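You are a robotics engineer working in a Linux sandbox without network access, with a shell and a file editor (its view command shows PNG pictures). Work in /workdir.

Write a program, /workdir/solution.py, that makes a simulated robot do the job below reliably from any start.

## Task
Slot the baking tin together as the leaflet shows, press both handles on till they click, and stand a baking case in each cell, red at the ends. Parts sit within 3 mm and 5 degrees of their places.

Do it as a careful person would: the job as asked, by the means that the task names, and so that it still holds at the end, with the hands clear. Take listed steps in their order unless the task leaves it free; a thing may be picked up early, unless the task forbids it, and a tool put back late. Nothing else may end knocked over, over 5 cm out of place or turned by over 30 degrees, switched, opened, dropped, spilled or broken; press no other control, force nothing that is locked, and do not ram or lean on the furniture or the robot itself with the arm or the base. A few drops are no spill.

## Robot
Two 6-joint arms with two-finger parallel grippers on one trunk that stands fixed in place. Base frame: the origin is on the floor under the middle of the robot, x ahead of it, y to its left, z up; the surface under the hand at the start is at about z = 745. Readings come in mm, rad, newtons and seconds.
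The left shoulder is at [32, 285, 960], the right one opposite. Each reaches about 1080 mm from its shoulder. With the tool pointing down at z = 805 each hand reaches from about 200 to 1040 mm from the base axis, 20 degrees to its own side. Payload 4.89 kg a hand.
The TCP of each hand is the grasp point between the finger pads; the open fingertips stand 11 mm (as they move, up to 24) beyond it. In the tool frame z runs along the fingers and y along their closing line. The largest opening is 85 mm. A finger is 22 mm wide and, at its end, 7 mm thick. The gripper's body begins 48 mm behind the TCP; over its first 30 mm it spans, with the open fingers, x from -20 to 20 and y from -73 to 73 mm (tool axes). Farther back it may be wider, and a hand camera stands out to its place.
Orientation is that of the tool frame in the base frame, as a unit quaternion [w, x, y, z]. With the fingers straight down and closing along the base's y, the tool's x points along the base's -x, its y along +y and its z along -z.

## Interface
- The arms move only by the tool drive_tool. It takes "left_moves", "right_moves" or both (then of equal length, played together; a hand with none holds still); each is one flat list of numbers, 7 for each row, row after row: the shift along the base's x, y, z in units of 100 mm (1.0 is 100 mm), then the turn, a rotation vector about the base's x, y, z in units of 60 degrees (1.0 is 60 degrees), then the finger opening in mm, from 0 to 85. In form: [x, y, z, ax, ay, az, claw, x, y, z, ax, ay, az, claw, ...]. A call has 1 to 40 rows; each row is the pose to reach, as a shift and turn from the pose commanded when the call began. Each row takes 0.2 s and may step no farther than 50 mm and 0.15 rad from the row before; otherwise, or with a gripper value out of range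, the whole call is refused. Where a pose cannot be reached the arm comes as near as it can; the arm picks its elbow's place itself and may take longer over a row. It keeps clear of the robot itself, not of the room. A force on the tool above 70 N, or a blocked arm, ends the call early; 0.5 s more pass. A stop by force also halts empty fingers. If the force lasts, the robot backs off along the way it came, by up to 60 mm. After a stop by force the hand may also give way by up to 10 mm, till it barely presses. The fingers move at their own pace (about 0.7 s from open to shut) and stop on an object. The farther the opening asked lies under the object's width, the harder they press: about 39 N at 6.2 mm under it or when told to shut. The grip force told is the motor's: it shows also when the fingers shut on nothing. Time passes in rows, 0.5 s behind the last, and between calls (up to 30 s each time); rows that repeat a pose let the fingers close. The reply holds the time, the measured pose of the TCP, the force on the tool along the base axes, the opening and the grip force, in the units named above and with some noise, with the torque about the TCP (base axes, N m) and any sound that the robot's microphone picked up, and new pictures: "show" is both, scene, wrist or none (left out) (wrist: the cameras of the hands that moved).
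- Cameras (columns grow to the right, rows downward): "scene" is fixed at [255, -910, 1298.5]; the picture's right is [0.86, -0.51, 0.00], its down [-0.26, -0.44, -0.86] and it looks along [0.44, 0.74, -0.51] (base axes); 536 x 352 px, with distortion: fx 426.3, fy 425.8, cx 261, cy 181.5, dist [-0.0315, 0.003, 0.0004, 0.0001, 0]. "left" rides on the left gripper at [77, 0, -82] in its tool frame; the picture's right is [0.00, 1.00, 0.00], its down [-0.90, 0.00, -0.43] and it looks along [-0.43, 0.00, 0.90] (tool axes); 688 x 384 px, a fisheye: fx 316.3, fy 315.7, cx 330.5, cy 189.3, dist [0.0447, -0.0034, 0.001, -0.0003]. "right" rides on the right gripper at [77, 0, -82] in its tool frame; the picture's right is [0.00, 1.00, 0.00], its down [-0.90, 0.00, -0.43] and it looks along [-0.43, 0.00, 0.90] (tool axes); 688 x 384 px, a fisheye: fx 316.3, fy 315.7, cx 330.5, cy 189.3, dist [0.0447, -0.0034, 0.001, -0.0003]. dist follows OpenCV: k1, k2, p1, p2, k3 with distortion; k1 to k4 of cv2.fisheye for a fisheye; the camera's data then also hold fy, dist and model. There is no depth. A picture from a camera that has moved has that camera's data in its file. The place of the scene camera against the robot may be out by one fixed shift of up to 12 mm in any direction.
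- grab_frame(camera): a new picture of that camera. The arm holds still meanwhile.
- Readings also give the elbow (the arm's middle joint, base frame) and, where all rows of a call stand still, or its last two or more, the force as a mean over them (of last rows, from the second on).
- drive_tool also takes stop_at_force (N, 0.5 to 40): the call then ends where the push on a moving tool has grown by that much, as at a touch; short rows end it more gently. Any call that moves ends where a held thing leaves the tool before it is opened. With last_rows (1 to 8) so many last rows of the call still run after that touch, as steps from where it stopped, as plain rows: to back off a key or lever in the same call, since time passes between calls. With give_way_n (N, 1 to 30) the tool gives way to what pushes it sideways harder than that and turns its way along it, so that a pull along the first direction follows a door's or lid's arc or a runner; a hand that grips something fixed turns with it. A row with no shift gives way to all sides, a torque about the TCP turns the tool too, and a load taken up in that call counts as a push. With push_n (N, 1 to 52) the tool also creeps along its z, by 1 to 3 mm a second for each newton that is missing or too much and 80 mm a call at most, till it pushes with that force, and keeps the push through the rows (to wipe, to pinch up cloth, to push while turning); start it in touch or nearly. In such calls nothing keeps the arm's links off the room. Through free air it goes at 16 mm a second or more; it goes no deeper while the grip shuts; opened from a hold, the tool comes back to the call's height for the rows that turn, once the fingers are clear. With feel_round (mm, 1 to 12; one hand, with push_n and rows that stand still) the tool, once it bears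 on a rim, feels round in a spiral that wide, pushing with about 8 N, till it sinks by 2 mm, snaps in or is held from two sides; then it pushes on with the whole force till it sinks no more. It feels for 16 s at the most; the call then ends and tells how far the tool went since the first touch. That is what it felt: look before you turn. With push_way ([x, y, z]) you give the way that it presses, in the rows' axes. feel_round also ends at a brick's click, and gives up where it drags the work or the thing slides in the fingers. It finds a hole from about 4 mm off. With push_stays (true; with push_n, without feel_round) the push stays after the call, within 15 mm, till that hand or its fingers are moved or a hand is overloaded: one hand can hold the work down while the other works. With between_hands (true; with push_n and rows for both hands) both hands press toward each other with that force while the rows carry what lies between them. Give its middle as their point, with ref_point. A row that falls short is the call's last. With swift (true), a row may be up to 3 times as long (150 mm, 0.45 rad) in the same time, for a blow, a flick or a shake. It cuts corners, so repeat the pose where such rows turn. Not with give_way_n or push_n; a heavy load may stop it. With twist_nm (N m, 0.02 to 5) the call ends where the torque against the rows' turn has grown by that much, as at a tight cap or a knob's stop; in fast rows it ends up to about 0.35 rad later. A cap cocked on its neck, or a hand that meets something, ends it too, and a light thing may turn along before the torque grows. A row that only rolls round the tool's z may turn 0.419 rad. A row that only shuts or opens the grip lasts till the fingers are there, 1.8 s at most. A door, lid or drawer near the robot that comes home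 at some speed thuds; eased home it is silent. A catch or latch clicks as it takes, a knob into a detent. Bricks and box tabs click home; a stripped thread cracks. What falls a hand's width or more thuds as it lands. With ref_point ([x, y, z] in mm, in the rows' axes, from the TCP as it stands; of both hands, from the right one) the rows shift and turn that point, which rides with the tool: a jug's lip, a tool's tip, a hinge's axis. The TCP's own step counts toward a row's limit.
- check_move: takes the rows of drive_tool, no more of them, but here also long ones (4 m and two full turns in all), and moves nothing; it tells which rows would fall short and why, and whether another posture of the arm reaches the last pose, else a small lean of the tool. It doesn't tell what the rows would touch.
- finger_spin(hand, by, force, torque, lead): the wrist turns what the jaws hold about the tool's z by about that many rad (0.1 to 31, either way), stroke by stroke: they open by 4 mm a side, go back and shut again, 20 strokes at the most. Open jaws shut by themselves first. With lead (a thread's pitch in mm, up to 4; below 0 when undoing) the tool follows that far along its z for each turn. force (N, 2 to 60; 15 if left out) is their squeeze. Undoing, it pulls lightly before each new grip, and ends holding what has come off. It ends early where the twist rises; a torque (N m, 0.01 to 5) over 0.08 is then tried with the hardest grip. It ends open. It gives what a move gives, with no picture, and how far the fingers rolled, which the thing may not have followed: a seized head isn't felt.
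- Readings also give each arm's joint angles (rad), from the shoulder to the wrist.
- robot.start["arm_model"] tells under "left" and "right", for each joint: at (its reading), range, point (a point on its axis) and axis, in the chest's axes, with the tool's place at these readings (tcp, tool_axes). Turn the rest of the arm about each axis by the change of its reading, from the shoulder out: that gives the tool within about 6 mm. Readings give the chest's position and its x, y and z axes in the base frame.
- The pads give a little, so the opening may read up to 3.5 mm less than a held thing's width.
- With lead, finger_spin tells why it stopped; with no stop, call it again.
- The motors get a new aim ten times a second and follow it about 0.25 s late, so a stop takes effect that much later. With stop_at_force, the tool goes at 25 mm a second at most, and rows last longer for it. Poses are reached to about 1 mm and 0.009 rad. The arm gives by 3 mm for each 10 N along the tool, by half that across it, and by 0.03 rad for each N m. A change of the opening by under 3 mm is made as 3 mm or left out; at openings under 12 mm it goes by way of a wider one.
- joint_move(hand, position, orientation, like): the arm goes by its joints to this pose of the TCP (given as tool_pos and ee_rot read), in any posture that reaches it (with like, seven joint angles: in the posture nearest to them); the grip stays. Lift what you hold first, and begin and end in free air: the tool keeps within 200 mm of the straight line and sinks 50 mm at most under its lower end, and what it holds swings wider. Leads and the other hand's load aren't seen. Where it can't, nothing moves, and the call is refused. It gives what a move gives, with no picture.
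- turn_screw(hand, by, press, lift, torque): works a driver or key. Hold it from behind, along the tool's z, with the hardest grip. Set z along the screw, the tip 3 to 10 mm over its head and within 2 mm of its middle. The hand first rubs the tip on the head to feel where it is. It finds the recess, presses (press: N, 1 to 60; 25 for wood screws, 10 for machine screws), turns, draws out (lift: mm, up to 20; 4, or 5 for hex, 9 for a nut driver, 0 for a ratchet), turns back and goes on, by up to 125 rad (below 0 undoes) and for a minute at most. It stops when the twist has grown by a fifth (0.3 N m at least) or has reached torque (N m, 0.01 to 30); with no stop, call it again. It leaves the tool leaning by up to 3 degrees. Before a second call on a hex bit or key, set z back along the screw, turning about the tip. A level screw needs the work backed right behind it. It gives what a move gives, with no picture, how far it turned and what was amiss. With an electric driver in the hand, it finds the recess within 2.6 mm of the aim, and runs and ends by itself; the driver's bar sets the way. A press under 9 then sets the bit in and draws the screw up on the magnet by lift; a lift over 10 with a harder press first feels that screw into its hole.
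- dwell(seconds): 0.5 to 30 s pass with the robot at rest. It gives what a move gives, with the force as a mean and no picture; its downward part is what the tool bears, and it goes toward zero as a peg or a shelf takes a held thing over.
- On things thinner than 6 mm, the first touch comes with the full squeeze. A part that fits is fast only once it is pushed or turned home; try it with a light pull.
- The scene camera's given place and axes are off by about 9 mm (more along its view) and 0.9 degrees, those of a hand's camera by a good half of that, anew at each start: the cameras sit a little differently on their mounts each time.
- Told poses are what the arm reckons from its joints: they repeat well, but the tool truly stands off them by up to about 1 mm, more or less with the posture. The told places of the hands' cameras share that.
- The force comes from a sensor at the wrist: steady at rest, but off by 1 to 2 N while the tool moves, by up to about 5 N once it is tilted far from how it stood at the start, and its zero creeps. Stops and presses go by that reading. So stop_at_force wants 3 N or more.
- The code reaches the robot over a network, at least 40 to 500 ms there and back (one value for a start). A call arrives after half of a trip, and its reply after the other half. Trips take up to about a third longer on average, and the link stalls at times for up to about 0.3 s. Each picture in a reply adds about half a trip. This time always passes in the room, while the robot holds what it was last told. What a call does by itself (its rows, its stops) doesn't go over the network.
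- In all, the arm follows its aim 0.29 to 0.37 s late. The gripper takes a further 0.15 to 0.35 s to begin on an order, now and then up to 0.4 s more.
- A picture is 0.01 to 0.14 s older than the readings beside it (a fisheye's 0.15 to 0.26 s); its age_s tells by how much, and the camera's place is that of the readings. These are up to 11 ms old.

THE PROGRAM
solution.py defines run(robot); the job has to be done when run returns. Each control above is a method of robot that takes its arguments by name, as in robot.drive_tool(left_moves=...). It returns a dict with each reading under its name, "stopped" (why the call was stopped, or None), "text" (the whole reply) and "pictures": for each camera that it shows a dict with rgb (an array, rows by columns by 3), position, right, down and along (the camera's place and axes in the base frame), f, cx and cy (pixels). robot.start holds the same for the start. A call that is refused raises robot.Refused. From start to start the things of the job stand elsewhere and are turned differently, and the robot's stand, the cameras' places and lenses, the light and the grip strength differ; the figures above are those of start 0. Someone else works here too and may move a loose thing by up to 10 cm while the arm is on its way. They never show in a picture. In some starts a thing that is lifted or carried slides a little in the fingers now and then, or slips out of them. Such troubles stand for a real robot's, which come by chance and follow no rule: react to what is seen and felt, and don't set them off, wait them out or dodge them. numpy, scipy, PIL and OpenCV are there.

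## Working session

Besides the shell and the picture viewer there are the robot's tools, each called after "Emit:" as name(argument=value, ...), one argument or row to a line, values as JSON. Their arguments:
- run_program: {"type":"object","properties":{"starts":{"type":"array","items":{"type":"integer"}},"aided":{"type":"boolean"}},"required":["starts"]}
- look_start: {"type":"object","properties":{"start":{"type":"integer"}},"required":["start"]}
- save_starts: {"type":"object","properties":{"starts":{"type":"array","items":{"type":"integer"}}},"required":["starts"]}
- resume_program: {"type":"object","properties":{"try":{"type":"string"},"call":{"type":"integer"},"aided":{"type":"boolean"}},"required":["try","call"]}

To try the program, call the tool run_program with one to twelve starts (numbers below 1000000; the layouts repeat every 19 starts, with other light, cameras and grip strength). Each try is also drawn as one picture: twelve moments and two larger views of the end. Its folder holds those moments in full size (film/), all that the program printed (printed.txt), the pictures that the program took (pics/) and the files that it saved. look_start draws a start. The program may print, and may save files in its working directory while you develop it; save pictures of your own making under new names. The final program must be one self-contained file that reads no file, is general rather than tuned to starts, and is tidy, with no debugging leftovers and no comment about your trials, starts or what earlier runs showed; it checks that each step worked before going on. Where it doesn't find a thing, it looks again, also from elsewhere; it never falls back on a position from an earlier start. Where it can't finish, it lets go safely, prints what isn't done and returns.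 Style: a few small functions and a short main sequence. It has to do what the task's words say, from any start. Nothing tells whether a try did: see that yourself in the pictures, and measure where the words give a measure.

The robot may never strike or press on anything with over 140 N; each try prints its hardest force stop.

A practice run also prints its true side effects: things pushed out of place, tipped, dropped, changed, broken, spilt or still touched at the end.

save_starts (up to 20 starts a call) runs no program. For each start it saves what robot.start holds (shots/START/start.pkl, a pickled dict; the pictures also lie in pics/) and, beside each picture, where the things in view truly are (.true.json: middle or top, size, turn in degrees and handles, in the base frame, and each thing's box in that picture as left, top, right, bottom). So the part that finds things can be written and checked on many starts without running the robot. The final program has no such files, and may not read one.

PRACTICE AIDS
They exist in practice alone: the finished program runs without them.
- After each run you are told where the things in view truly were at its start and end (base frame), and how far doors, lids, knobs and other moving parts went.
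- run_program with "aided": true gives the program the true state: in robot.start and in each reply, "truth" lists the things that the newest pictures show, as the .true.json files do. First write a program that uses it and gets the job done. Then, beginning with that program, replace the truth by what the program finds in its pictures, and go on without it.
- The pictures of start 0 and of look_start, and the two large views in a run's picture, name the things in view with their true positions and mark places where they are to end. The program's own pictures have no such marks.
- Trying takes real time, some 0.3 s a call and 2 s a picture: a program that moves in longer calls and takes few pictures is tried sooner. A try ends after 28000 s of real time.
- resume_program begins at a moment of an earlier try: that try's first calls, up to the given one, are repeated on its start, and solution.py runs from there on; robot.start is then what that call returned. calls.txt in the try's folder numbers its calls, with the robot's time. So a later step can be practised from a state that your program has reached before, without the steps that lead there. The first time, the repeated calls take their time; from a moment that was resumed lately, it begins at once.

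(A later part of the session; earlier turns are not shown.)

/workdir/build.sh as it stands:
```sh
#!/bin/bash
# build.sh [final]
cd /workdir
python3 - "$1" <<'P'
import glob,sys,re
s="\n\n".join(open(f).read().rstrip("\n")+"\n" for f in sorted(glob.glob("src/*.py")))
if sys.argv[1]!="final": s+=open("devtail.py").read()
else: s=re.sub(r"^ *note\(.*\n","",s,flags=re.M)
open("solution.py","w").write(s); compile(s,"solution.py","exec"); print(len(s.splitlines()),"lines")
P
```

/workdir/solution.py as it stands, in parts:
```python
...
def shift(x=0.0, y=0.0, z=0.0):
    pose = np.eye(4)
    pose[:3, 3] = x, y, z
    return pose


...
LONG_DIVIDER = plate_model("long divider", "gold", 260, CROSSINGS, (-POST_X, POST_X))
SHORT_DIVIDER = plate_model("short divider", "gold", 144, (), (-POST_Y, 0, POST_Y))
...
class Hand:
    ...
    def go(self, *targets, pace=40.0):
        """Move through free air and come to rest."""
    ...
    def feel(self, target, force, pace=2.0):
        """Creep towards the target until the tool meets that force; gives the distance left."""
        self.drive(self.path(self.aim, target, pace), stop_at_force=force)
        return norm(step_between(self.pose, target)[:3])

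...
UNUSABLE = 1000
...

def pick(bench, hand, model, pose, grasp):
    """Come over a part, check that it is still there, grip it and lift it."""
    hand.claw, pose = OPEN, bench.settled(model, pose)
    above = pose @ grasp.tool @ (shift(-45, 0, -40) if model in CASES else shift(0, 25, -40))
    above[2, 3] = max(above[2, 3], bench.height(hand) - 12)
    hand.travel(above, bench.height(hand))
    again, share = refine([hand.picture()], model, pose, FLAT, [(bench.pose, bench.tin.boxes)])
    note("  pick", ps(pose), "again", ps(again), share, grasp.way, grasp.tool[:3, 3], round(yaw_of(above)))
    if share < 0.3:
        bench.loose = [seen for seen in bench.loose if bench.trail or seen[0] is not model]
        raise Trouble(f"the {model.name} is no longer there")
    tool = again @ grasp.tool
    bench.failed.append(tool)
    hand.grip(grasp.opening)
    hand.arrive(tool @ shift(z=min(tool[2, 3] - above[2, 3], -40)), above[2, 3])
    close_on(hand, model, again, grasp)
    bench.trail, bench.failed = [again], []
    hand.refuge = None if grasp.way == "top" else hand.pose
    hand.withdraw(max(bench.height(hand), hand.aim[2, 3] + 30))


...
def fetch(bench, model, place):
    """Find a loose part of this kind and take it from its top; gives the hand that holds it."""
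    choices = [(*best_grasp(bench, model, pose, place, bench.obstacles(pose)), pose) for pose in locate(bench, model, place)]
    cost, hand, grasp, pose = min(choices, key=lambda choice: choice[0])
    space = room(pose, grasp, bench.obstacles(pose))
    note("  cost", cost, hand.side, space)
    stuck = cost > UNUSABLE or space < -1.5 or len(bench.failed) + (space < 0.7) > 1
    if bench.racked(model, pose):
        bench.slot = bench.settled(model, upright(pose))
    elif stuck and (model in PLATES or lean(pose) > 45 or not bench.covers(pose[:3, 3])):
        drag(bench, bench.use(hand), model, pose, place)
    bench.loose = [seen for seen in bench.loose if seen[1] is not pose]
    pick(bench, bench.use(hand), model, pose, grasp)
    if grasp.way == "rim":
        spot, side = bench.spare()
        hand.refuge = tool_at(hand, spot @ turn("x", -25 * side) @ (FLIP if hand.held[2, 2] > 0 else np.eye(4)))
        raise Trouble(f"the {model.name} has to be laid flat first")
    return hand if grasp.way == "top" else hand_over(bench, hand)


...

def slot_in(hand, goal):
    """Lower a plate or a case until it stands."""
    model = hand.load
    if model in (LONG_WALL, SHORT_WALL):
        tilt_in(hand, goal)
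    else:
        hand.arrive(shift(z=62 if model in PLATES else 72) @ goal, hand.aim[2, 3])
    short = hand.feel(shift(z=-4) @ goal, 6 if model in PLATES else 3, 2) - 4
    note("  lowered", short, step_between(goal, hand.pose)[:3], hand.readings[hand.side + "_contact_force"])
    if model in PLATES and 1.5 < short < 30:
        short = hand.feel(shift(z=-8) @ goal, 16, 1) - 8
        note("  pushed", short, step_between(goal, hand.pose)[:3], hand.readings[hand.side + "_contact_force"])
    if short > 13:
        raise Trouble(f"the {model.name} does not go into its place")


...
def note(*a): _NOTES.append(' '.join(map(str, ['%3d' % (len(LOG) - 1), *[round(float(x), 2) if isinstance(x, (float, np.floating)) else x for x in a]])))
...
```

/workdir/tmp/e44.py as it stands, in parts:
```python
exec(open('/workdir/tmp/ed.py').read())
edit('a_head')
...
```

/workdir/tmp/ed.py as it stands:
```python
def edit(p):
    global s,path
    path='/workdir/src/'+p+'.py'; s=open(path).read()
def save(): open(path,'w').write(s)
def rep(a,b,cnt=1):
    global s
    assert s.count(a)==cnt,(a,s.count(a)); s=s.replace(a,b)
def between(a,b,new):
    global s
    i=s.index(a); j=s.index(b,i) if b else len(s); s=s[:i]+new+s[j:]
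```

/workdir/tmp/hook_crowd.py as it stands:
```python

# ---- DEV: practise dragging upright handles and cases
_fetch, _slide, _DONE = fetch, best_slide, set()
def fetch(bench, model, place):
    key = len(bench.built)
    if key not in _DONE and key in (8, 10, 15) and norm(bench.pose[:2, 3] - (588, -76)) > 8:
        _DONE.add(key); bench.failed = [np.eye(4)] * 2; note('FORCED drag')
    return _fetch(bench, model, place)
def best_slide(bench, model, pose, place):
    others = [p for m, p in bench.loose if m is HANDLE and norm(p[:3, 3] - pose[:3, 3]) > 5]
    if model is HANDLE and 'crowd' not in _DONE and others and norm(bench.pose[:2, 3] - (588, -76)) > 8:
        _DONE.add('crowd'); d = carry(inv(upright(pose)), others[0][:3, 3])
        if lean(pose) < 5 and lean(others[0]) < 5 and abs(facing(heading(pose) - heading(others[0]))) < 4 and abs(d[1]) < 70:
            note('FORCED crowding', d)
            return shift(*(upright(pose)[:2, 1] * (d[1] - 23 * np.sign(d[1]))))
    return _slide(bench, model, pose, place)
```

Emit:
run_program(
  starts=[48,38,41,43,45,46,51,53],
  aided=true,
)

```text
start 48: the program ran to its end; ended at 1392 s after 536 calls; force stops 0; side effects: none; picture: runs/020_start48/film.png
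truly, at the start (base frame, mm): tin base middle [588.0, -76.0, 773.0], turned 19.0 degrees; long tin wall middle [643.0, 195.0, 777.0], turned -90.0 degrees; long tin wall middle [721.0, 195.0, 777.0], turned -90.0 degrees; short tin wall middle [448.0, 195.0, 777.0], turned -90.0 degrees; short tin wall middle [526.0, 195.0, 777.0], turned -90.0 degrees; long divider middle [682.0, 195.0, 777.0], turned -90.0 degrees; short divider middle [487.0, 195.0, 777.0], turned -90.0 degrees; short divider middle [565.0, 195.0, 777.0], turned -90.0 degrees; short divider middle [604.0, 195.0, 777.0], turned -90.0 degrees; red baking case middle [439.0, -321.0, 783.0], turned -150.0 degrees; red baking case middle [543.0, -405.0, 783.0], turned -90.0 degrees; cream baking case middle [465.0, -405.0, 783.0], turned -87.0 degrees; cream baking case middle [524.0, -292.0, 783.0], turned -146.0 degrees; cream baking case middle [531.0, -483.0, 783.0], turned 101.0 degrees; cream baking case middle [623.0, -314.0, 783.0], turned -57.0 degrees; red baking case middle [465.0, -490.0, 783.0], turned -93.0 degrees
truly, at the end (base frame, mm): tin base middle [589.0, -76.0, 773.0], turned 19.0 degrees; long tin wall middle [569.0, -18.0, 771.0], turned -161.0 degrees; long tin wall middle [609.0, -135.0, 771.0], turned 19.0 degrees; short tin wall middle [703.0, -38.0, 771.0], turned -71.0 degrees; short tin wall middle [475.0, -115.0, 771.0], turned -71.0 degrees; long divider middle [589.0, -77.0, 771.0], turned 19.0 degrees; short divider middle [644.0, -58.0, 771.0], turned -71.0 degrees; short divider middle [589.0, -77.0, 771.0], turned -71.0 degrees; short divider middle [534.0, -95.0, 771.0], turned -72.0 degrees; red baking case middle [518.0, -135.0, 777.0], turned -161.0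 degrees; red baking case middle [497.0, -75.0, 777.0], turned -71.0 degrees; cream baking case middle [551.0, -56.0, 777.0], turned -71.0 degrees; cream baking case middle [627.0, -98.0, 777.0], turned -162.0 degrees; cream baking case middle [572.0, -115.0, 777.0], turned 109.0 degrees; cream baking case middle [607.0, -37.0, 777.0], turned -71.0 degrees; red baking case middle [681.0, -78.0, 777.0], turned -71.0 degrees
The tin is assembled and filled.
calls 536 real 2367 cpu 172

start 38: the program ran to its end; ended at 1574 s after 639 calls; force stops 0; side effects: none; picture: runs/020_start38/film.png
truly, at the start (base frame, mm): tin base middle [687.0, -166.0, 773.0], turned -92.0 degrees; long tin wall middle [743.0, 145.0, 777.0], turned -90.0 degrees; long tin wall middle [821.0, 145.0, 777.0], turned -90.0 degrees; short tin wall middle [548.0, 145.0, 777.0], turned -90.0 degrees; short tin wall middle [626.0, 145.0, 777.0], turned -90.0 degrees; long divider middle [782.0, 145.0, 777.0], turned -90.0 degrees; short divider middle [587.0, 145.0, 777.0], turned -90.0 degrees; short divider middle [665.0, 145.0, 777.0], turned -90.0 degrees; short divider middle [704.0, 145.0, 777.0], turned -90.0 degrees; red baking case middle [554.0, -354.0, 783.0], turned 13.0 degrees; red baking case middle [653.0, -460.0, 783.0], turned 74.0 degrees; cream baking case middle [566.0, -470.0, 783.0], turned -85.0 degrees; cream baking case middle [641.0, -383.0, 783.0], turned -91.0 degrees; cream baking case middle [647.0, -553.0, 783.0], turned -88.0 degrees; cream baking case middle [713.0, -374.0, 783.0], turned -161.0 degrees; red baking case middle [569.0, -555.0, 783.0], turned -91.0 degrees
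truly, at the end (base frame, mm): tin base middle [687.0, -166.0, 773.0], turned -92.0 degrees; long tin wall middle [749.0, -167.0, 771.0], turned 88.0 degrees; long tin wall middle [625.0, -164.0, 771.0], turned 88.0 degrees; short tin wall middle [683.0, -285.0, 771.0], turned -2.0 degrees; long divider middle [687.0, -165.0, 771.0], turned 88.0 degrees; short divider middle [689.0, -108.0, 771.0], turned -2.0 degrees; short divider middle [686.0, -223.0, 771.0], turned -1.0 degrees; short divider middle [687.0, -165.0, 771.0], turned -2.0 degrees; red baking case middle [721.0, -79.0, 777.0], turned 89.0 degrees; red baking case middle [716.0, -253.0, 777.0], turned 178.0 degrees; cream baking case middle [721.0, -137.0, 777.0], turned -2.0 degrees; cream baking case middle [655.0, -194.0, 777.0], turned -2.0 degrees; cream baking case middle [657.0, -136.0, 777.0], turned -2.0 degrees; cream baking case middle [719.0, -195.0, 777.0], turned -2.0 degrees; red baking case middle [653.0, -252.0, 777.0], turned -1.0 degrees; red baking case middle [658.0, -77.0, 777.0], turned -1.0 degrees
the handle had to be slid clear
the handle had to be slid clear
the left hand cannot reach [ 684. -285.  848.]
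the fingers missed the handle
the cream baking case had to be slid clear
the red baking case had to be slid clear
The tin is assembled and filled.
calls 639 real 2640 cpu 265

start 41: the program ran to its end; ended at 1506 s after 604 calls; force stops 0; side effects: none; picture: runs/020_start41/film.png
truly, at the start (base frame, mm): tin base middle [483.0, 40.0, 773.0], turned 115.0 degrees; long tin wall middle [594.0, 345.0, 777.0], turned -90.0 degrees; long tin wall middle [672.0, 345.0, 777.0], turned -90.0 degrees; short tin wall middle [399.0, 345.0, 777.0], turned -90.0 degrees; short tin wall middle [477.0, 345.0, 777.0], turned -90.0 degrees; long divider middle [633.0, 345.0, 777.0], turned -90.0 degrees; short divider middle [438.0, 345.0, 777.0], turned -90.0 degrees; short divider middle [516.0, 345.0, 777.0], turned -90.0 degrees; short divider middle [555.0, 345.0, 777.0], turned -90.0 degrees; red baking case middle [415.0, -170.0, 783.0], turned -93.0 degrees; red baking case middle [493.0, -255.0, 783.0], turned -90.0 degrees; cream baking case middle [385.0, -250.0, 783.0], turned -174.0 degrees; cream baking case middle [493.0, -170.0, 783.0], turned -93.0 degrees; cream baking case middle [493.0, -340.0, 783.0], turned -90.0 degrees; cream baking case middle [564.0, -181.0, 783.0], turned 36.0 degrees; red baking case middle [408.0, -350.0, 783.0], turned 84.0 degrees
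truly, at the end (base frame, mm): tin base middle [483.0, 40.0, 773.0], turned 115.0 degrees; long tin wall middle [539.0, 67.0, 771.0], turned -65.0 degrees; long tin wall middle [427.0, 14.0, 771.0], turned -65.0 degrees; short tin wall middle [534.0, -68.0, 771.0], turned 25.0 degrees; short tin wall middle [432.0, 149.0, 771.0], turned 25.0 degrees; long divider middle [484.0, 40.0, 771.0], turned -65.0 degrees; short divider middle [508.0, -12.0, 771.0], turned -155.0 degrees; short divider middle [483.0, 40.0, 771.0], turned 25.0 degrees; short divider middle [459.0, 92.0, 771.0], turned 25.0 degrees; red baking case middle [492.0, -51.0, 777.0], turned -155.0 degrees; red baking case middle [418.0, 105.0, 777.0], turned -154.0 degrees; cream baking case middle [468.0, 1.0, 777.0], turned 116.0 degrees; cream baking case middle [443.0, 55.0, 777.0], turned 114.0 degrees; cream baking case middle [523.0, 28.0, 777.0], turned -155.0 degrees; cream baking case middle [500.0, 80.0, 777.0], turned -65.0 degrees; red baking case middle [476.0, 132.0, 777.0], turned 25.0 degrees
the handle had to be slid clear
the handle had to be slid clear
the cream baking case had to be slid clear
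the cream baking case had to be slid clear
the red baking case had to be slid clear
the red baking case had to be slid clear
The tin is assembled and filled.
calls 604 real 2491 cpu 277

start 43: the program ran to its end; ended at 1651 s after 658 calls; force stops 0; side effects: none; picture: runs/020_start43/film.png
truly, at the start (base frame, mm): tin base middle [502.0, -61.0, 773.0], turned -173.0 degrees; long tin wall middle [594.0, 245.0, 777.0], turned -90.0 degrees; long tin wall middle [672.0, 245.0, 777.0], turned -90.0 degrees; short tin wall middle [399.0, 245.0, 777.0], turned -90.0 degrees; short tin wall middle [477.0, 245.0, 777.0], turned -90.0 degrees; long divider middle [633.0, 245.0, 777.0], turned -90.0 degrees; short divider middle [438.0, 245.0, 777.0], turned -90.0 degrees; short divider middle [516.0, 245.0, 777.0], turned -90.0 degrees; short divider middle [555.0, 245.0, 777.0], turned -90.0 degrees; red baking case middle [413.0, -241.0, 783.0], turned -114.0 degrees; red baking case middle [493.0, -355.0, 783.0], turned -90.0 degrees; cream baking case middle [415.0, -355.0, 783.0], turned -87.0 degrees; cream baking case middle [493.0, -270.0, 783.0], turned -93.0 degrees; cream baking case middle [497.0, -428.0, 783.0], turned 22.0 degrees; cream baking case middle [577.0, -285.0, 783.0], turned -87.0 degrees; red baking case middle [415.0, -440.0, 783.0], turned -93.0 degrees
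truly, at the end (base frame, mm): tin base middle [501.0, -60.0, 773.0], turned -173.0 degrees; long tin wall middle [493.0, 1.0, 771.0], turned 7.0 degrees; long tin wall middle [509.0, -121.0, 771.0], turned 7.0 degrees; short tin wall middle [621.0, -44.0, 771.0], turned -83.0 degrees; short tin wall middle [382.0, -74.0, 771.0], turned -83.0 degrees; long divider middle [501.0, -60.0, 771.0], turned 7.0 degrees; short divider middle [559.0, -53.0, 771.0], turned -83.0 degrees; short divider middle [444.0, -67.0, 771.0], turned -83.0 degrees; short divider middle [501.0, -60.0, 771.0], turned -83.0 degrees; red baking case middle [591.0, -80.0, 777.0], turned -83.0 degrees; red baking case middle [419.0, -102.0, 777.0], turned -83.0 degrees; cream baking case middle [526.0, -25.0, 777.0], turned -83.0 degrees; cream baking case middle [534.0, -87.0, 777.0], turned -83.0 degrees; cream baking case middle [477.0, -96.0, 777.0], turned 7.0 degrees; cream baking case middle [470.0, -32.0, 777.0], turned -83.0 degrees; red baking case middle [410.0, -40.0, 777.0], turned 97.0 degrees
the handle had to be slid clear
the fingers missed the handle
the handle slipped out of the fingers
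the cream baking case had to be slid clear
the cream baking case had to be slid clear
the red baking case had to be slid clear
the red baking case had to be slid clear
the cream baking case does not sit right
The tin is assembled and filled.
calls 658 real 2751 cpu 327

start 45: the program ran to its end; ended at 1355 s after 576 calls; force stops 0; side effects: none; picture: runs/020_start45/film.png
truly, at the start (base frame, mm): tin base middle [525.0, 9.0, 773.0], turned 171.0 degrees; long tin wall middle [594.0, 305.0, 777.0], turned -95.0 degrees; long tin wall middle [672.0, 299.0, 777.0], turned -95.0 degrees; short tin wall middle [399.0, 321.0, 777.0], turned -95.0 degrees; short tin wall middle [477.0, 315.0, 777.0], turned -95.0 degrees; long divider middle [633.0, 302.0, 777.0], turned -95.0 degrees; short divider middle [438.0, 318.0, 777.0], turned -95.0 degrees; short divider middle [516.0, 311.0, 777.0], turned -95.0 degrees; short divider middle [555.0, 308.0, 777.0], turned -95.0 degrees; red baking case middle [365.0, -187.0, 781.0], turned -52.0 degrees; red baking case middle [544.0, -289.0, 783.0], turned -17.0 degrees; cream baking case middle [391.0, -277.0, 783.0], turned -153.0 degrees; cream baking case middle [508.0, -162.0, 779.0], turned 171.0 degrees; cream baking case middle [498.0, -410.0, 783.0], turned -55.0 degrees; cream baking case middle [589.0, -208.0, 783.0], turned 57.0 degrees; red baking case middle [394.0, -386.0, 783.0], turned -140.0 degrees
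truly, at the end (base frame, mm): tin base middle [525.0, 9.0, 773.0], turned 170.0 degrees; long tin wall middle [536.0, 70.0, 771.0], turned 171.0 degrees; long tin wall middle [515.0, -53.0, 771.0], turned 170.0 degrees; short tin wall middle [407.0, 28.0, 771.0], turned -99.0 degrees; long divider middle [526.0, 8.0, 771.0], turned 171.0 degrees; short divider middle [582.0, -1.0, 771.0], turned -99.0 degrees; short divider middle [525.0, 8.0, 771.0], turned -99.0 degrees; short divider middle [468.0, 18.0, 771.0], turned -99.0 degrees; red baking case middle [434.0, -9.0, 777.0], turned -100.0 degrees; red baking case middle [445.0, 54.0, 777.0], turned -10.0 degrees; cream baking case middle [559.0, 35.0, 777.0], turned 171.0 degrees; cream baking case middle [501.0, 44.0, 777.0], turned 170.0 degrees; cream baking case middle [548.0, -27.0, 777.0], turned -99.0 degrees; cream baking case middle [491.0, -18.0, 777.0], turned -9.0 degrees; red baking case middle [605.0, -38.0, 777.0], turned 170.0 degrees; red baking case middle [617.0, 25.0, 777.0], turned 81.0 degrees
the handle had to be slid clear
the cream baking case had to be slid clear
the red baking case had to be slid clear
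the cream baking case does not sit right
The tin is assembled and filled.
calls 576 real 2312 cpu 194

start 46: the program ran to its end; ended at 1774 s after 668 calls; force stops 0; side effects: none; picture: runs/020_start46/film.png
truly, at the start (base frame, mm): tin base middle [616.0, 1.0, 773.0], turned -91.0 degrees; long tin wall middle [644.0, 300.0, 777.0], turned -89.0 degrees; long tin wall middle [722.0, 302.0, 777.0], turned -89.0 degrees; short tin wall middle [449.0, 296.0, 777.0], turned -89.0 degrees; short tin wall middle [527.0, 297.0, 777.0], turned -89.0 degrees; long divider middle [683.0, 301.0, 777.0], turned -89.0 degrees; short divider middle [488.0, 296.0, 777.0], turned -89.0 degrees; short divider middle [566.0, 298.0, 777.0], turned -89.0 degrees; short divider middle [605.0, 299.0, 777.0], turned -89.0 degrees; red baking case middle [483.0, -129.0, 767.0], turned 165.0 degrees; red baking case middle [546.0, -287.0, 783.0], turned 77.0 degrees; cream baking case middle [429.0, -304.0, 783.0], turned -64.0 degrees; cream baking case middle [544.0, -215.0, 783.0], turned -93.0 degrees; cream baking case middle [544.0, -385.0, 783.0], turned -90.0 degrees; cream baking case middle [639.0, -202.0, 783.0], turned -136.0 degrees; red baking case middle [466.0, -385.0, 783.0], turned -93.0 degrees
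truly, at the end (base frame, mm): tin base middle [616.0, 1.0, 773.0], turned -91.0 degrees; long tin wall middle [678.0, 0.0, 771.0], turned 89.0 degrees; long tin wall middle [554.0, 2.0, 771.0], turned 89.0 degrees; short tin wall middle [618.0, 121.0, 771.0], turned -1.0 degrees; short tin wall middle [614.0, -119.0, 771.0], turned -1.0 degrees; long divider middle [616.0, 1.0, 771.0], turned 89.0 degrees; short divider middle [616.0, 1.0, 771.0], turned -1.0 degrees; short divider middle [616.0, -57.0, 771.0], turned -1.0 degrees; short divider middle [617.0, 58.0, 771.0], turned -1.0 degrees; red baking case middle [584.0, -85.0, 777.0], turned 90.0 degrees; red baking case middle [650.0, 88.0, 777.0], turned 179.0 degrees; cream baking case middle [648.0, 29.0, 777.0], turned -1.0 degrees; cream baking case middle [585.0, -28.0, 777.0], turned -91.0 degrees; cream baking case middle [585.0, 30.0, 777.0], turned -1.0 degrees; cream baking case middle [648.0, -29.0, 777.0], turned -1.0 degrees; red baking case middle [647.0, -87.0, 777.0], turned 0.0 degrees
the short divider does not go into its place
the short divider does not go into its place
the handle had to be slid clear
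the handle had to be slid clear
the cream baking case had to be slid clear
the red baking case had to be slid clear
the red baking case does not sit right
The tin is assembled and filled.
calls 668 real 2876 cpu 261

start 51: the program ran to its end; ended at 1591 s after 608 calls; force stops 0; side effects: none; picture: runs/020_start51/film.png
truly, at the start (base frame, mm): tin base middle [700.0, -60.0, 773.0], turned -90.0 degrees; long tin wall middle [744.0, 245.0, 777.0], turned -90.0 degrees; long tin wall middle [822.0, 245.0, 777.0], turned -90.0 degrees; short tin wall middle [549.0, 245.0, 777.0], turned -90.0 degrees; short tin wall middle [627.0, 245.0, 777.0], turned -90.0 degrees; long divider middle [783.0, 245.0, 777.0], turned -90.0 degrees; short divider middle [588.0, 245.0, 777.0], turned -90.0 degrees; short divider middle [666.0, 245.0, 777.0], turned -90.0 degrees; short divider middle [705.0, 245.0, 777.0], turned -90.0 degrees; red baking case middle [560.0, -231.0, 783.0], turned -139.0 degrees; red baking case middle [643.0, -355.0, 783.0], turned -90.0 degrees; cream baking case middle [573.0, -366.0, 783.0], turned -109.0 degrees; cream baking case middle [643.0, -270.0, 783.0], turned -93.0 degrees; cream baking case middle [654.0, -464.0, 783.0], turned -37.0 degrees; cream baking case middle [742.0, -279.0, 783.0], turned -115.0 degrees; red baking case middle [565.0, -440.0, 783.0], turned -93.0 degrees
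truly, at the end (base frame, mm): tin base middle [700.0, -60.0, 773.0], turned -90.0 degrees; long tin wall middle [637.0, -59.0, 771.0], turned 90.0 degrees; long tin wall middle [761.0, -59.0, 771.0], turned -90.0 degrees; short tin wall middle [699.0, -180.0, 771.0], turned 0.0 degrees; short tin wall middle [699.0, 60.0, 771.0], turned 0.0 degrees; long divider middle [699.0, -59.0, 771.0], turned 90.0 degrees; short divider middle [699.0, -117.0, 771.0], turned 0.0 degrees; short divider middle [699.0, -1.0, 771.0], turned 0.0 degrees; short divider middle [699.0, -59.0, 771.0], turned 0.0 degrees; red baking case middle [668.0, -147.0, 777.0], turned 90.0 degrees; red baking case middle [731.0, 27.0, 777.0], turned 91.0 degrees; cream baking case middle [731.0, -88.0, 777.0], turned -180.0 degrees; cream baking case middle [668.0, -29.0, 777.0], turned -90.0 degrees; cream baking case middle [668.0, -89.0, 777.0], turned -90.0 degrees; cream baking case middle [731.0, -29.0, 777.0], turned 0.0 degrees; red baking case middle [668.0, 27.0, 777.0], turned -180.0 degrees
the handle had to be slid clear
the handle had to be slid clear
the handle had to be slid clear
the cream baking case had to be slid clear
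the cream baking case had to be slid clear
the red baking case had to be slid clear
The tin is assembled and filled.
calls 608 real 2627 cpu 301

start 53: the program ran to its end; ended at 1522 s after 587 calls; force stops 0; side effects: none; picture: runs/020_start53/film.png
truly, at the start (base frame, mm): tin base middle [712.0, 36.0, 773.0], turned -6.0 degrees; long tin wall middle [744.0, 295.0, 777.0], turned -90.0 degrees; long tin wall middle [822.0, 295.0, 777.0], turned -90.0 degrees; short tin wall middle [549.0, 295.0, 777.0], turned -90.0 degrees; short tin wall middle [627.0, 295.0, 777.0], turned -90.0 degrees; long divider middle [783.0, 295.0, 777.0], turned -90.0 degrees; short divider middle [588.0, 295.0, 777.0], turned -90.0 degrees; short divider middle [666.0, 295.0, 777.0], turned -90.0 degrees; short divider middle [705.0, 295.0, 777.0], turned -90.0 degrees; red baking case middle [527.0, -164.0, 779.0], turned 21.0 degrees; red baking case middle [643.0, -305.0, 783.0], turned -90.0 degrees; cream baking case middle [565.0, -305.0, 783.0], turned -87.0 degrees; cream baking case middle [630.0, -203.0, 783.0], turned 66.0 degrees; cream baking case middle [657.0, -369.0, 783.0], turned 103.0 degrees; cream baking case middle [727.0, -235.0, 783.0], turned -87.0 degrees; red baking case middle [534.0, -374.0, 783.0], turned -29.0 degrees
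truly, at the end (base frame, mm): tin base middle [713.0, 36.0, 773.0], turned -6.0 degrees; long tin wall middle [707.0, -26.0, 771.0], turned 174.0 degrees; long tin wall middle [720.0, 97.0, 771.0], turned -6.0 degrees; short tin wall middle [593.0, 48.0, 771.0], turned 84.0 degrees; short tin wall middle [832.0, 23.0, 771.0], turned 84.0 degrees; long divider middle [713.0, 35.0, 771.0], turned -6.0 degrees; short divider middle [656.0, 41.0, 771.0], turned -96.0 degrees; short divider middle [771.0, 29.0, 771.0], turned 84.0 degrees; short divider middle [713.0, 36.0, 771.0], turned 84.0 degrees; red baking case middle [630.0, 76.0, 777.0], turned -6.0 degrees; red baking case middle [803.0, 57.0, 777.0], turned -96.0 degrees; cream baking case middle [681.0, 7.0, 777.0], turned -96.0 degrees; cream baking case middle [739.0, 1.0, 777.0], turned 84.0 degrees; cream baking case middle [745.0, 63.0, 777.0], turned 84.0 degrees; cream baking case middle [688.0, 70.0, 777.0], turned -96.0 degrees; red baking case middle [797.0, -5.0, 777.0], turned -6.0 degrees
the handle had to be slid clear
the cream baking case had to be slid clear
the cream baking case had to be slid clear
the red baking case had to be slid clear
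the red baking case had to be slid clear
The tin is assembled and filled.
calls 587 real 2559 cpu 224
```

```bash
cd /workdir; cat tmp/cases.py; for s in 48 38 41 43 45 46 51 53; do python3 tmp/cases.py 020_start$s 2>&1 | tail -1; done
```

```text
exec(open('/workdir/dev.py').read())
import re
run=sys.argv[1]
L=readlog(run)
notes=[l for l in open(f'runs/{run}/notes.txt')]
hs=[float(re.search(r'y(-?[\d.]+) l',l).group(1)) for l in notes if ' tin (' in l]
h=np.median(hs)
last={}
for i,(n,kw,r) in enumerate(L):
    t=r.get('truth')
    if not t or not r.get('pictures'): continue
    base=[x for x in t if x['name']=='tin base']
    if base: B=shift(*base[0]['centre'][:2],745)@turn('z',h)
    for x in t:
        if 'case' in x['name'] and 'B' in globals():
            p=carry(inv(B),x['centre'])
            if abs(p[0])<110 and abs(p[1])<55 and p[2]<34:
                key=(int(round((p[0]-29)/58)*58+29),31*int(np.sign(p[1])))
                v=(tuple(x['centre']),x.get('turn_deg',x.get('turn')))
                if last.get(key)!=v: print(i,key,np.round(p[:2]-key,1),v,B[:2,3]); last[key]=v
467 (87, -31) [-0.5 -0.4] ((681.0, -78.0, 777.0), None) [589. -76.]
582 (87, -31) [ 1.  -0.4] ((721.0, -79.0, 777.0), None) [ 687. -166.]
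547 (87, -31) [-0.8  0.4] ((492.0, -51.0, 777.0), None) [483.  40.]
630 (-29, 31) [1.8 0.7] ((470.0, -32.0, 777.0), None) [501. -60.]
552 (29, -31) [-0.4 -0.8] ((548.0, -27.0, 777.0), None) [525.   9.]
632 (87, -31) [ 0.5 -1.6] ((650.0, 88.0, 777.0), None) [616.   1.]
551 (87, -31) [-0.1 -1.2] ((668.0, -147.0, 777.0), None) [700. -60.]
530 (87, -31) [-0.2  0. ] ((630.0, 76.0, 777.0), None) [713.  36.]
```

```bash
cd /workdir; grep -n -B9 -A9 "does not go into" runs/020_start46/notes.txt | cut -c1-175; echo ------; grep -B4 -A8 "dragged" runs/020_start41/notes.txt | grep -v "fallen\|seen" | cut -c1-150 | head -80
```

```text
72-181   seated [ 1.01  0.32 -0.56  0.    0.    0.17] 0.68 0.64
73-181 short divider [-58.   0.   4.] 488.5
74-185   close short divider (566.0 299.0 755.5 y91.4 l0.0) 0.58
75-185   cost 7.53 left 13.26
76-187   pick (566.0 299.0 754.8 y91.4 l0.0) again (566.1 299.6 754.8 y91.5 l0.0) 0.68 top [-31.     0.    47.95] -89
77-191   grip 0.13 2.9 32.2 [0.1, -0.1, 0.4]
78-194   tin (616.8 1.1 744.8 y89.1 l0.0) 0.67
79-196   lowered 21.61 [ 0.49 -0.34 21.6 ] [-0.5, -0.2, 0.8]
80-197   pushed 21.7 [ 0.29 -0.34 21.7 ] [-0.2, -0.4, 1.8]
81:197 TROUBLE the short divider does not go into its place [647.3 -57.7 818.3]
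82-197 short divider [-58.   0.   4.] 530.6
83-201   let go 16.7 0.1
84-210   trail (568.8 296.9 754.8 y91.3 l3.1) 0.74
85-210   cost 10.59 left 11.42
86-212   pick (568.8 296.9 754.8 y91.3 l3.1) again (569.0 300.4 754.8 y91.5 l3.1) 0.51 top [-31.     0.    47.95] -89
87-216   grip 0.19 2.9 32.0 [-1.3, -0.4, 0.1]
88-219   tin (616.8 0.4 744.8 y89.1 l0.0) 0.68
89-221   lowered 21.56 [ 0.21 -0.15 21.56] [-0.4, 0.0, 1.5]
90-222   pushed 21.56 [ 0.51 -0.15 21.56] [-0.4, -0.9, 2.4]
91:222 TROUBLE the short divider does not go into its place [647.1 -58.2 818.3]
92-222 short divider [-58.   0.   4.] 602.8
93-226   let go 16.7 0.1
94-235   trail (570.5 294.6 754.3 y91.3 l3.0) 0.73
95-235   cost 10.5 left 10.75
96-237   pick (570.5 294.6 754.8 y91.3 l0.0) again (570.9 294.6 754.8 y91.2 l0.0) 0.32 top [-31.     0.    47.95] -89
97-241   grip 0.39 2.9 31.8 [-1.6, 0.1, -0.4]
98-244   tin (616.8 0.8 744.8 y89.1 l0.0) 0.68
99-246   lowered -0.1 [ 0.27 -0.39 -0.13] [-0.3, -0.4, 0.1]
100-247   let go 16.7 0.0
------
270   close handle (652.5 -367.9 762.3 y146.8 l90.0) 0.75
270   close handle (619.6 -299.9 755.4 y-179.9 l0.0) 0.74
270   cost 10.83 right 4.2
273   dragged [21.16 21.27] [ 641.1 -279.2  802.4] [-2.7, -2.6, 6.2]
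273 TROUBLE the handle had to be slid clear [ 641.1 -279.2  802.4]
273 handle [-120.    0.   48.] 675.5
282   trail (641.1 -279.0 754.9 y-179.8 l0.0) 0.78
282   cost 122.26 right -4.38
286   dragged [-0.1 30. ] [ 641.1 -249.7  802.9] [-0.3, -3.2, 7.8]
286 TROUBLE the handle had to be slid clear [ 641.1 -249.7  802.9]
286 handle [-120.    0.   48.] 711.6
295   trail (640.7 -249.3 755.2 y-177.6 l0.0) 0.66
295   trail (640.7 -249.2 754.7 y-177.6 l1.1) 0.69
295   cost 1.22 right 7.26
297   pick (640.7 -249.2 754.6 y-177.6 l0.0) again (641.1 -249.7 754.6 y-177.5 l0.0) 0.61 top [ 0.   -0.   32.63] 2
302   grip 0.45 12.2 32.0 [-0.5, -0.7, 0.2]
305   tin (483.6 40.2 744.6 y-64.7 l0.0) 0.75
--
340 FORCED drag
346   close cream baking case (563.1 -180.7 757.0 y-143.2 l0.0) 0.57
346   close cream baking case (492.8 -169.9 756.2 y-93.0 l0.0) 0.69
346   cost 0.15 right 19.74
349   dragged [-20.06  22.31] [ 473.7 -147.7  801.3] [-0.4, -0.5, -0.3]
349 TROUBLE the cream baking case had to be slid clear [ 473.7 -147.7  801.3]
349 cream baking case [-29. -31.   4.] 874.4
358   trail (479.3 -155.2 756.1 y-92.4 l0.0) 0.52
366   trail (479.2 -155.5 755.4 y-91.7 l0.9) 0.58
366   cost 114.17 right -2.87
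369   dragged [-61.71  65.51] [418.3 -90.5 802.4] [0.4, -2.1, 2.4]
369 TROUBLE the cream baking case had to be slid clear [418.3 -90.5 802.4]
369 cream baking case [-29. -31.   4.] 965.4
378   trail (454.9 -147.4 746.8 y-98.9 l0.0) 0.06
378   trail (430.5 -114.8 750.1 y-123.2 l10.7) 0.42
--
479 red baking case [-87.  31.   4.] 1243.3
479 FORCED drag
483   close red baking case (408.4 -350.1 754.9 y-5.6 l0.7) 0.64
483   cost 0.97 right 30.0
486   dragged [23.2  19.03] [ 431.1 -330.9  800.1] [-0.7, -0.1, -0.3]
486 TROUBLE the red baking case had to be slid clear [ 431.1 -330.9  800.1]
486 red baking case [-87.  31.   4.] 1263.2
495   trail (423.5 -337.3 754.5 y-5.1 l0.7) 0.65
495   cost 113.56 right -2.77
498   dragged [89.64 -8.05] [ 513.1 -345.2  800.1] [-0.8, -0.3, -0.3]
498 TROUBLE the red baking case had to be slid clear [ 513.1 -345.2  800.1]
498 red baking case [-87.  31.   4.] 1302.4
507   trail (421.5 -338.4 752.7 y0.8 l0.7) 0.04
507   trail (506.1 -344.6 754.8 y-5.7 l0.7) 0.66
507   cost 0.98 right 30.0
509   pick (506.1 -344.6 754.6 y-5.7 l0.0) again (505.7 -344.7 754.6 y-5.4 l0.0) 0.67 top [ 0.   -0.   66.28] -6
513   grip 0.42 46.1 12.1 [-0.8, 0.1, -0.1]
516   tin (484.0 39.6 744.6 y-64.8 l0.0) 0.56
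```

```bash
cd /workdir; for s in 48 38 41 43 45 46 51 53; do python3 tmp/cases.py 020_start$s 2>&1 | python3 -c "
import sys,re,math
d={}
for l in sys.stdin:
    m=re.match(r'\d+ (\(.*?\)) \[(.*?)\]',l)
    if m: d[m.group(1)]=round(math.hypot(*map(float,m.group(2).split())),1)
print($s,len(d),sorted(d.values()))"; done; grep -h "seated" runs/020_start46/notes.txt | head -9; grep -B7 -A12 "does not sit" runs/020_start45/notes.txt runs/020_start43/notes.txt runs/020_start46/notes.txt -h | grep -v "fallen\|seen\|close" | cut -c1-150
```

```text
48 7 [0.6, 0.6, 0.6, 0.6, 0.6, 2.0, 2.2]
38 7 [0.1, 0.2, 0.4, 1.1, 1.1, 2.1, 2.3]
41 7 [0.5, 0.8, 0.9, 1.1, 1.4, 2.0, 2.0]
43 7 [0.3, 0.4, 0.4, 0.5, 0.8, 1.8, 1.9]
45 7 [0.4, 0.6, 0.8, 0.9, 1.2, 1.6, 2.3]
46 7 [0.6, 0.7, 0.7, 0.8, 1.5, 1.6, 1.7]
51 7 [0.2, 0.8, 0.9, 1.1, 1.2, 1.9, 2.3]
53 7 [0.2, 0.5, 0.7, 0.8, 1.2, 1.2, 1.2]
 89   seated [-0.14  0.03  1.01  0.    0.   -0.14] 0.7 0.68
112   seated [-0.11  0.23 -0.76  0.    0.    0.16] 0.66 0.66
136   seated [-0.33 -0.25 -0.35  0.    0.   -0.31] 0.64 0.7
160   seated [-0.02 -0.16 -0.62  0.    0.    0.47] 0.57 0.66
181   seated [ 1.01  0.32 -0.56  0.    0.    0.17] 0.68 0.64
252   seated [ 0.04  0.29 -1.48  0.    0.    0.01] 0.62 0.67
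273   seated [ 0.26  0.03 -0.07  0.    0.    0.49] 0.66 0.65
294   seated [ 0.64  0.42  0.26  0.    0.   -0.  ] 0.69 0.65
415   seated [-0.15 -1.2   0.    0.    0.   -0.19] 0.49 0.67
525   seated [ 0.26  0.68  0.    0.    0.   -0.6 ] 0.69 0.59
525 cream baking case [-29. -31.   4.] 1269.5
529   seated [0.53 0.25 0.   0.   0.   0.59] 0.55 0.59
529 cream baking case [-29.  31.   4.] 1275.1
533   seated [-0.12  0.16  0.    0.    0.   -1.13] 0.51 0.59
533 cream baking case [ 29. -31.   4.] 1279.8
537   seated [ 2.17 -0.56  0.    0.    0.   -1.  ] 0.54 0.6
537 TROUBLE the cream baking case does not sit right [519.4  21.5 916.1]
537 cream baking case [ 29. -31.   4.] 1285.4
537   cost 48.01 right 1.75
539   pick (551.3 -27.4 749.2 y-10.3 l0.0) again (551.5 -27.5 749.2 y-9.5 l0.0) 0.51 top [-0.    0.   71.78] -10
543   grip 0.69 45.9 10.5 [-0.1, -0.5, 0.4]
546   tin (525.6 8.9 745.2 y-9.3 l0.0) 0.54
548   lowered -0.09 [ 0.22  0.22 -0.1 ] [0.0, 0.1, 1.0]
549   let go 48.3 0.0
554   seated [ 0.02 -0.02  0.    0.    0.   -0.99] 0.52 0.59
554 cream baking case [29. 31.  4.] 1322.0
558   seated [ 0.76  0.77  0.    0.    0.   -0.63] 0.53 0.57
558 red baking case [-87. -31.   4.] 1326.8
562   seated [ 0.24 -1.92  0.    0.    0.   -0.1 ] 0.63 0.6
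--
601   lowered -0.2 [ 0.11  0.14 -0.2 ] [0.0, 0.9, 1.5]
602   let go 48.0 0.0
607   seated [0.59 0.68 0.   0.   0.   1.02] 0.52 0.57
607 cream baking case [-29. -31.   4.] 1567.8
611   seated [ 1.28 -0.9   0.    0.    0.   -1.38] 0.46 0.54
611 cream baking case [-29.  31.   4.] 1573.1
615   seated [ 1.78  1.43  0.    0.    0.   -2.94] 0.48 0.55
615 TROUBLE the cream baking case does not sit right [446.    7.5 909.1]
615 cream baking case [-29.  31.   4.] 1577.6
615   cost 42.91 right 2.55
617   pick (470.8 -31.5 748.4 y4.3 l0.0) again (470.9 -32.2 748.4 y6.6 l0.0) 0.51 top [ 0.   -0.   71.78] 4
621   grip 0.51 46.0 14.1 [0.4, 0.8, 1.4]
624   tin (502.1 -60.4 744.4 y7.2 l0.0) 0.54
626   lowered 0.12 [ 0.37 -0.    0.1 ] [0.3, 1.1, 1.7]
627   let go 48.0 0.0
632   seated [0.25 0.65 0.   0.   0.   0.9 ] 0.5 0.55
632 cream baking case [ 29. -31.   4.] 1613.9
636   seated [ 0.38  0.02  0.    0.    0.   -3.9 ] 0.44 0.53
636 cream baking case [29. 31.  4.] 1619.0
640   seated [ 0.93  1.62  0.    0.    0.   -2.23] 0.48 0.59
--
546   grip 0.29 45.6 18.4 [-0.2, -0.7, 0.6]
553   handover 64.8 -25.12 [-0.    0.   71.78] -1.4 [ 0.14 -2.27 -0.06 -3.41 -1.51 -1.47] 0.46
556   grip 0.71 46.7 18.0 [0.8, -2.3, 2.9]
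561   tin (616.8 1.2 744.8 y88.8 l0.0) 0.53
563   lowered 1.32 [-0.18 -0.41  1.3 ] [-0.1, -0.6, 0.8]
564   let go 48.8 0.1
569   seated [0.39 2.43 0.   0.   0.   0.98] 0.59 0.54
569 TROUBLE the red baking case does not sit right [560.4 -39.7 907.5]
569 red baking case [-87.  31.   4.] 1550.6
569   cost 47.2 left 2.55
571   pick (582.4 -85.4 748.8 y90.1 l0.0) again (582.2 -85.3 748.8 y88.3 l0.0) 0.65 top [-0.    0.   71.78] -90
575   grip 0.45 45.6 15.2 [-0.2, -0.6, 0.8]
578   tin (616.2 0.9 744.8 y89.1 l0.0) 0.54
580   lowered 0.33 [ 0.52 -0.18  0.3 ] [0.0, -0.8, 1.4]
581   let go 48.8 0.1
586   seated [0.35 0.55 0.   0.   0.   0.63] 0.48 0.55
586 red baking case [ 87. -31.   4.] 1599.4
596   cost 0.63 right 30.0
```

View /workdir/runs/020_start43/film.png

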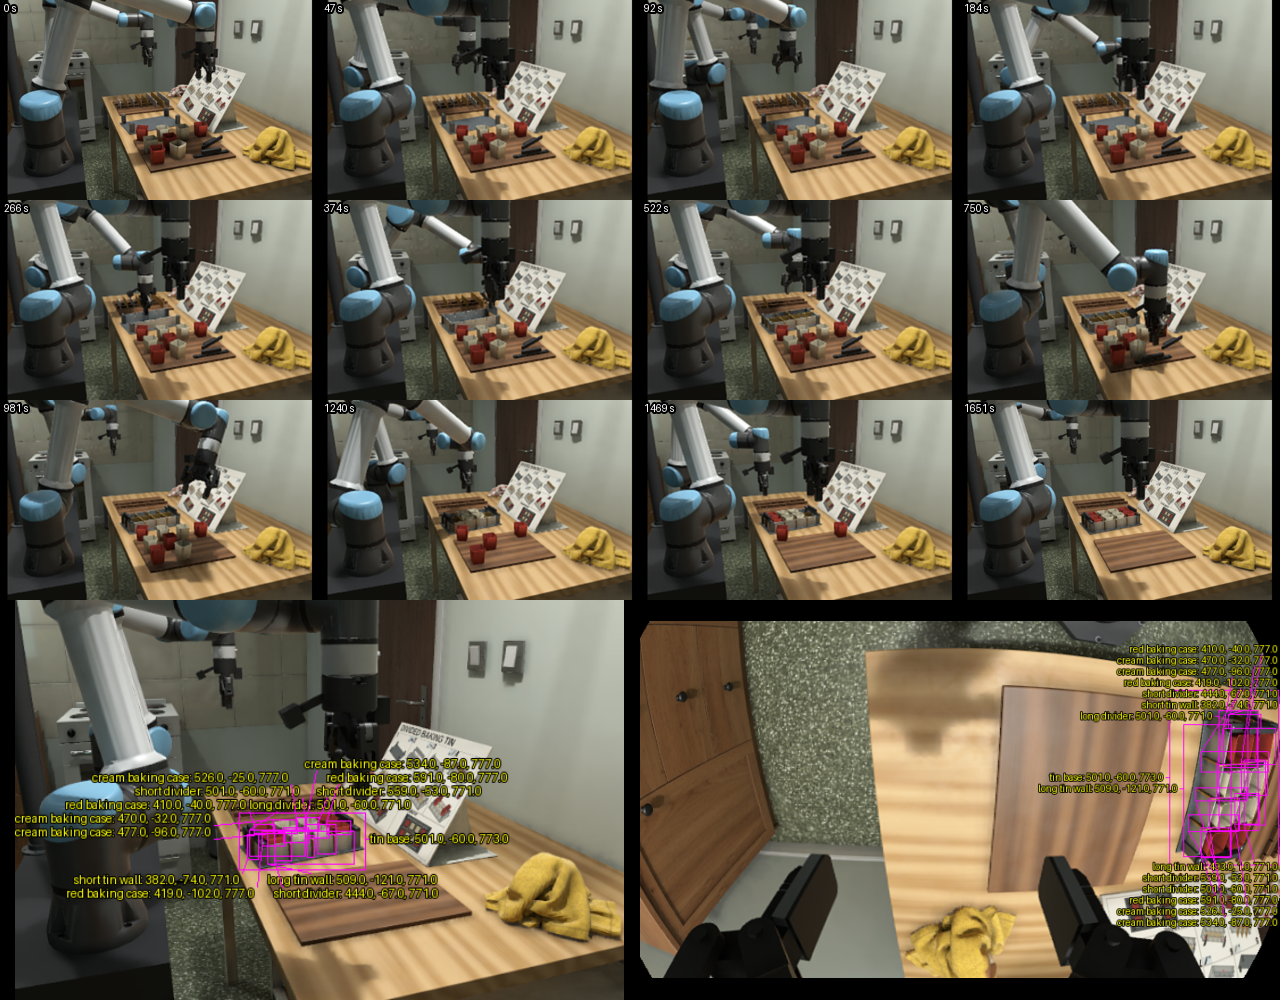

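```bash
cd /workdir; python3 - <<'P'
exec(open('/workdir/tmp/ed.py').read())
edit('f_task')
rep('''    bench.loose = [seen for seen in bench.loose if seen[1] is not pose]
    pick(bench''','''    pick(bench''')
rep('''    stuck = cost > UNUSABLE''','''    bench.loose = [seen for seen in bench.loose if seen[1] is not pose]
    stuck = cost > UNUSABLE''')
rep('''def slot_in(hand, goal):''','''def work_in(hand, goal, short):
    """Try a little to either side while a divider's notches catch on those below; gives how far it stays short."""
    for x, y in ((1.5, 0), (-1.5, 0), (3, 0), (-3, 0), (0, 1), (0, -1)):
        if 13 < short < 30:
            aim = goal @ shift(x, y)
            hand.go(shift(z=short + 2) @ aim, pace=2)
            short = hand.feel(shift(z=-6) @ aim, 12, 1) - 6
            note("  worked", x, y, short)
    return short


def slot_in(hand, goal):''')
rep('''    if short > 13:
''','''    if model in (LONG_DIVIDER, SHORT_DIVIDER):
        short = work_in(hand, goal, short)
    if short > 13:
''')
save()
P
cat > tmp/hook_bias.py <<'E'

# ---- DEV: practise dividers that are off lengthwise
_slot, _N = slot_in, [0]
def slot_in(hand, goal):
    if hand.load in (LONG_DIVIDER, SHORT_DIVIDER) and _N[0] < 4:
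        x = (2.0, -2.6, 3.2, -3.8)[_N[0]] * (1 if hand.robot.start['pictures']['left']['f'] * 10 % 2 < 1 else -1); _N[0] += 1
        note('FORCED bias', x); goal = goal @ shift(x)
    _slot(hand, goal)
E
./build.sh; cat tmp/hook_crowd.py tmp/hook_bias.py >> solution.py; rm -rf tmp/src_021; cp -r src tmp/src_021
```

```text
1461 lines
```

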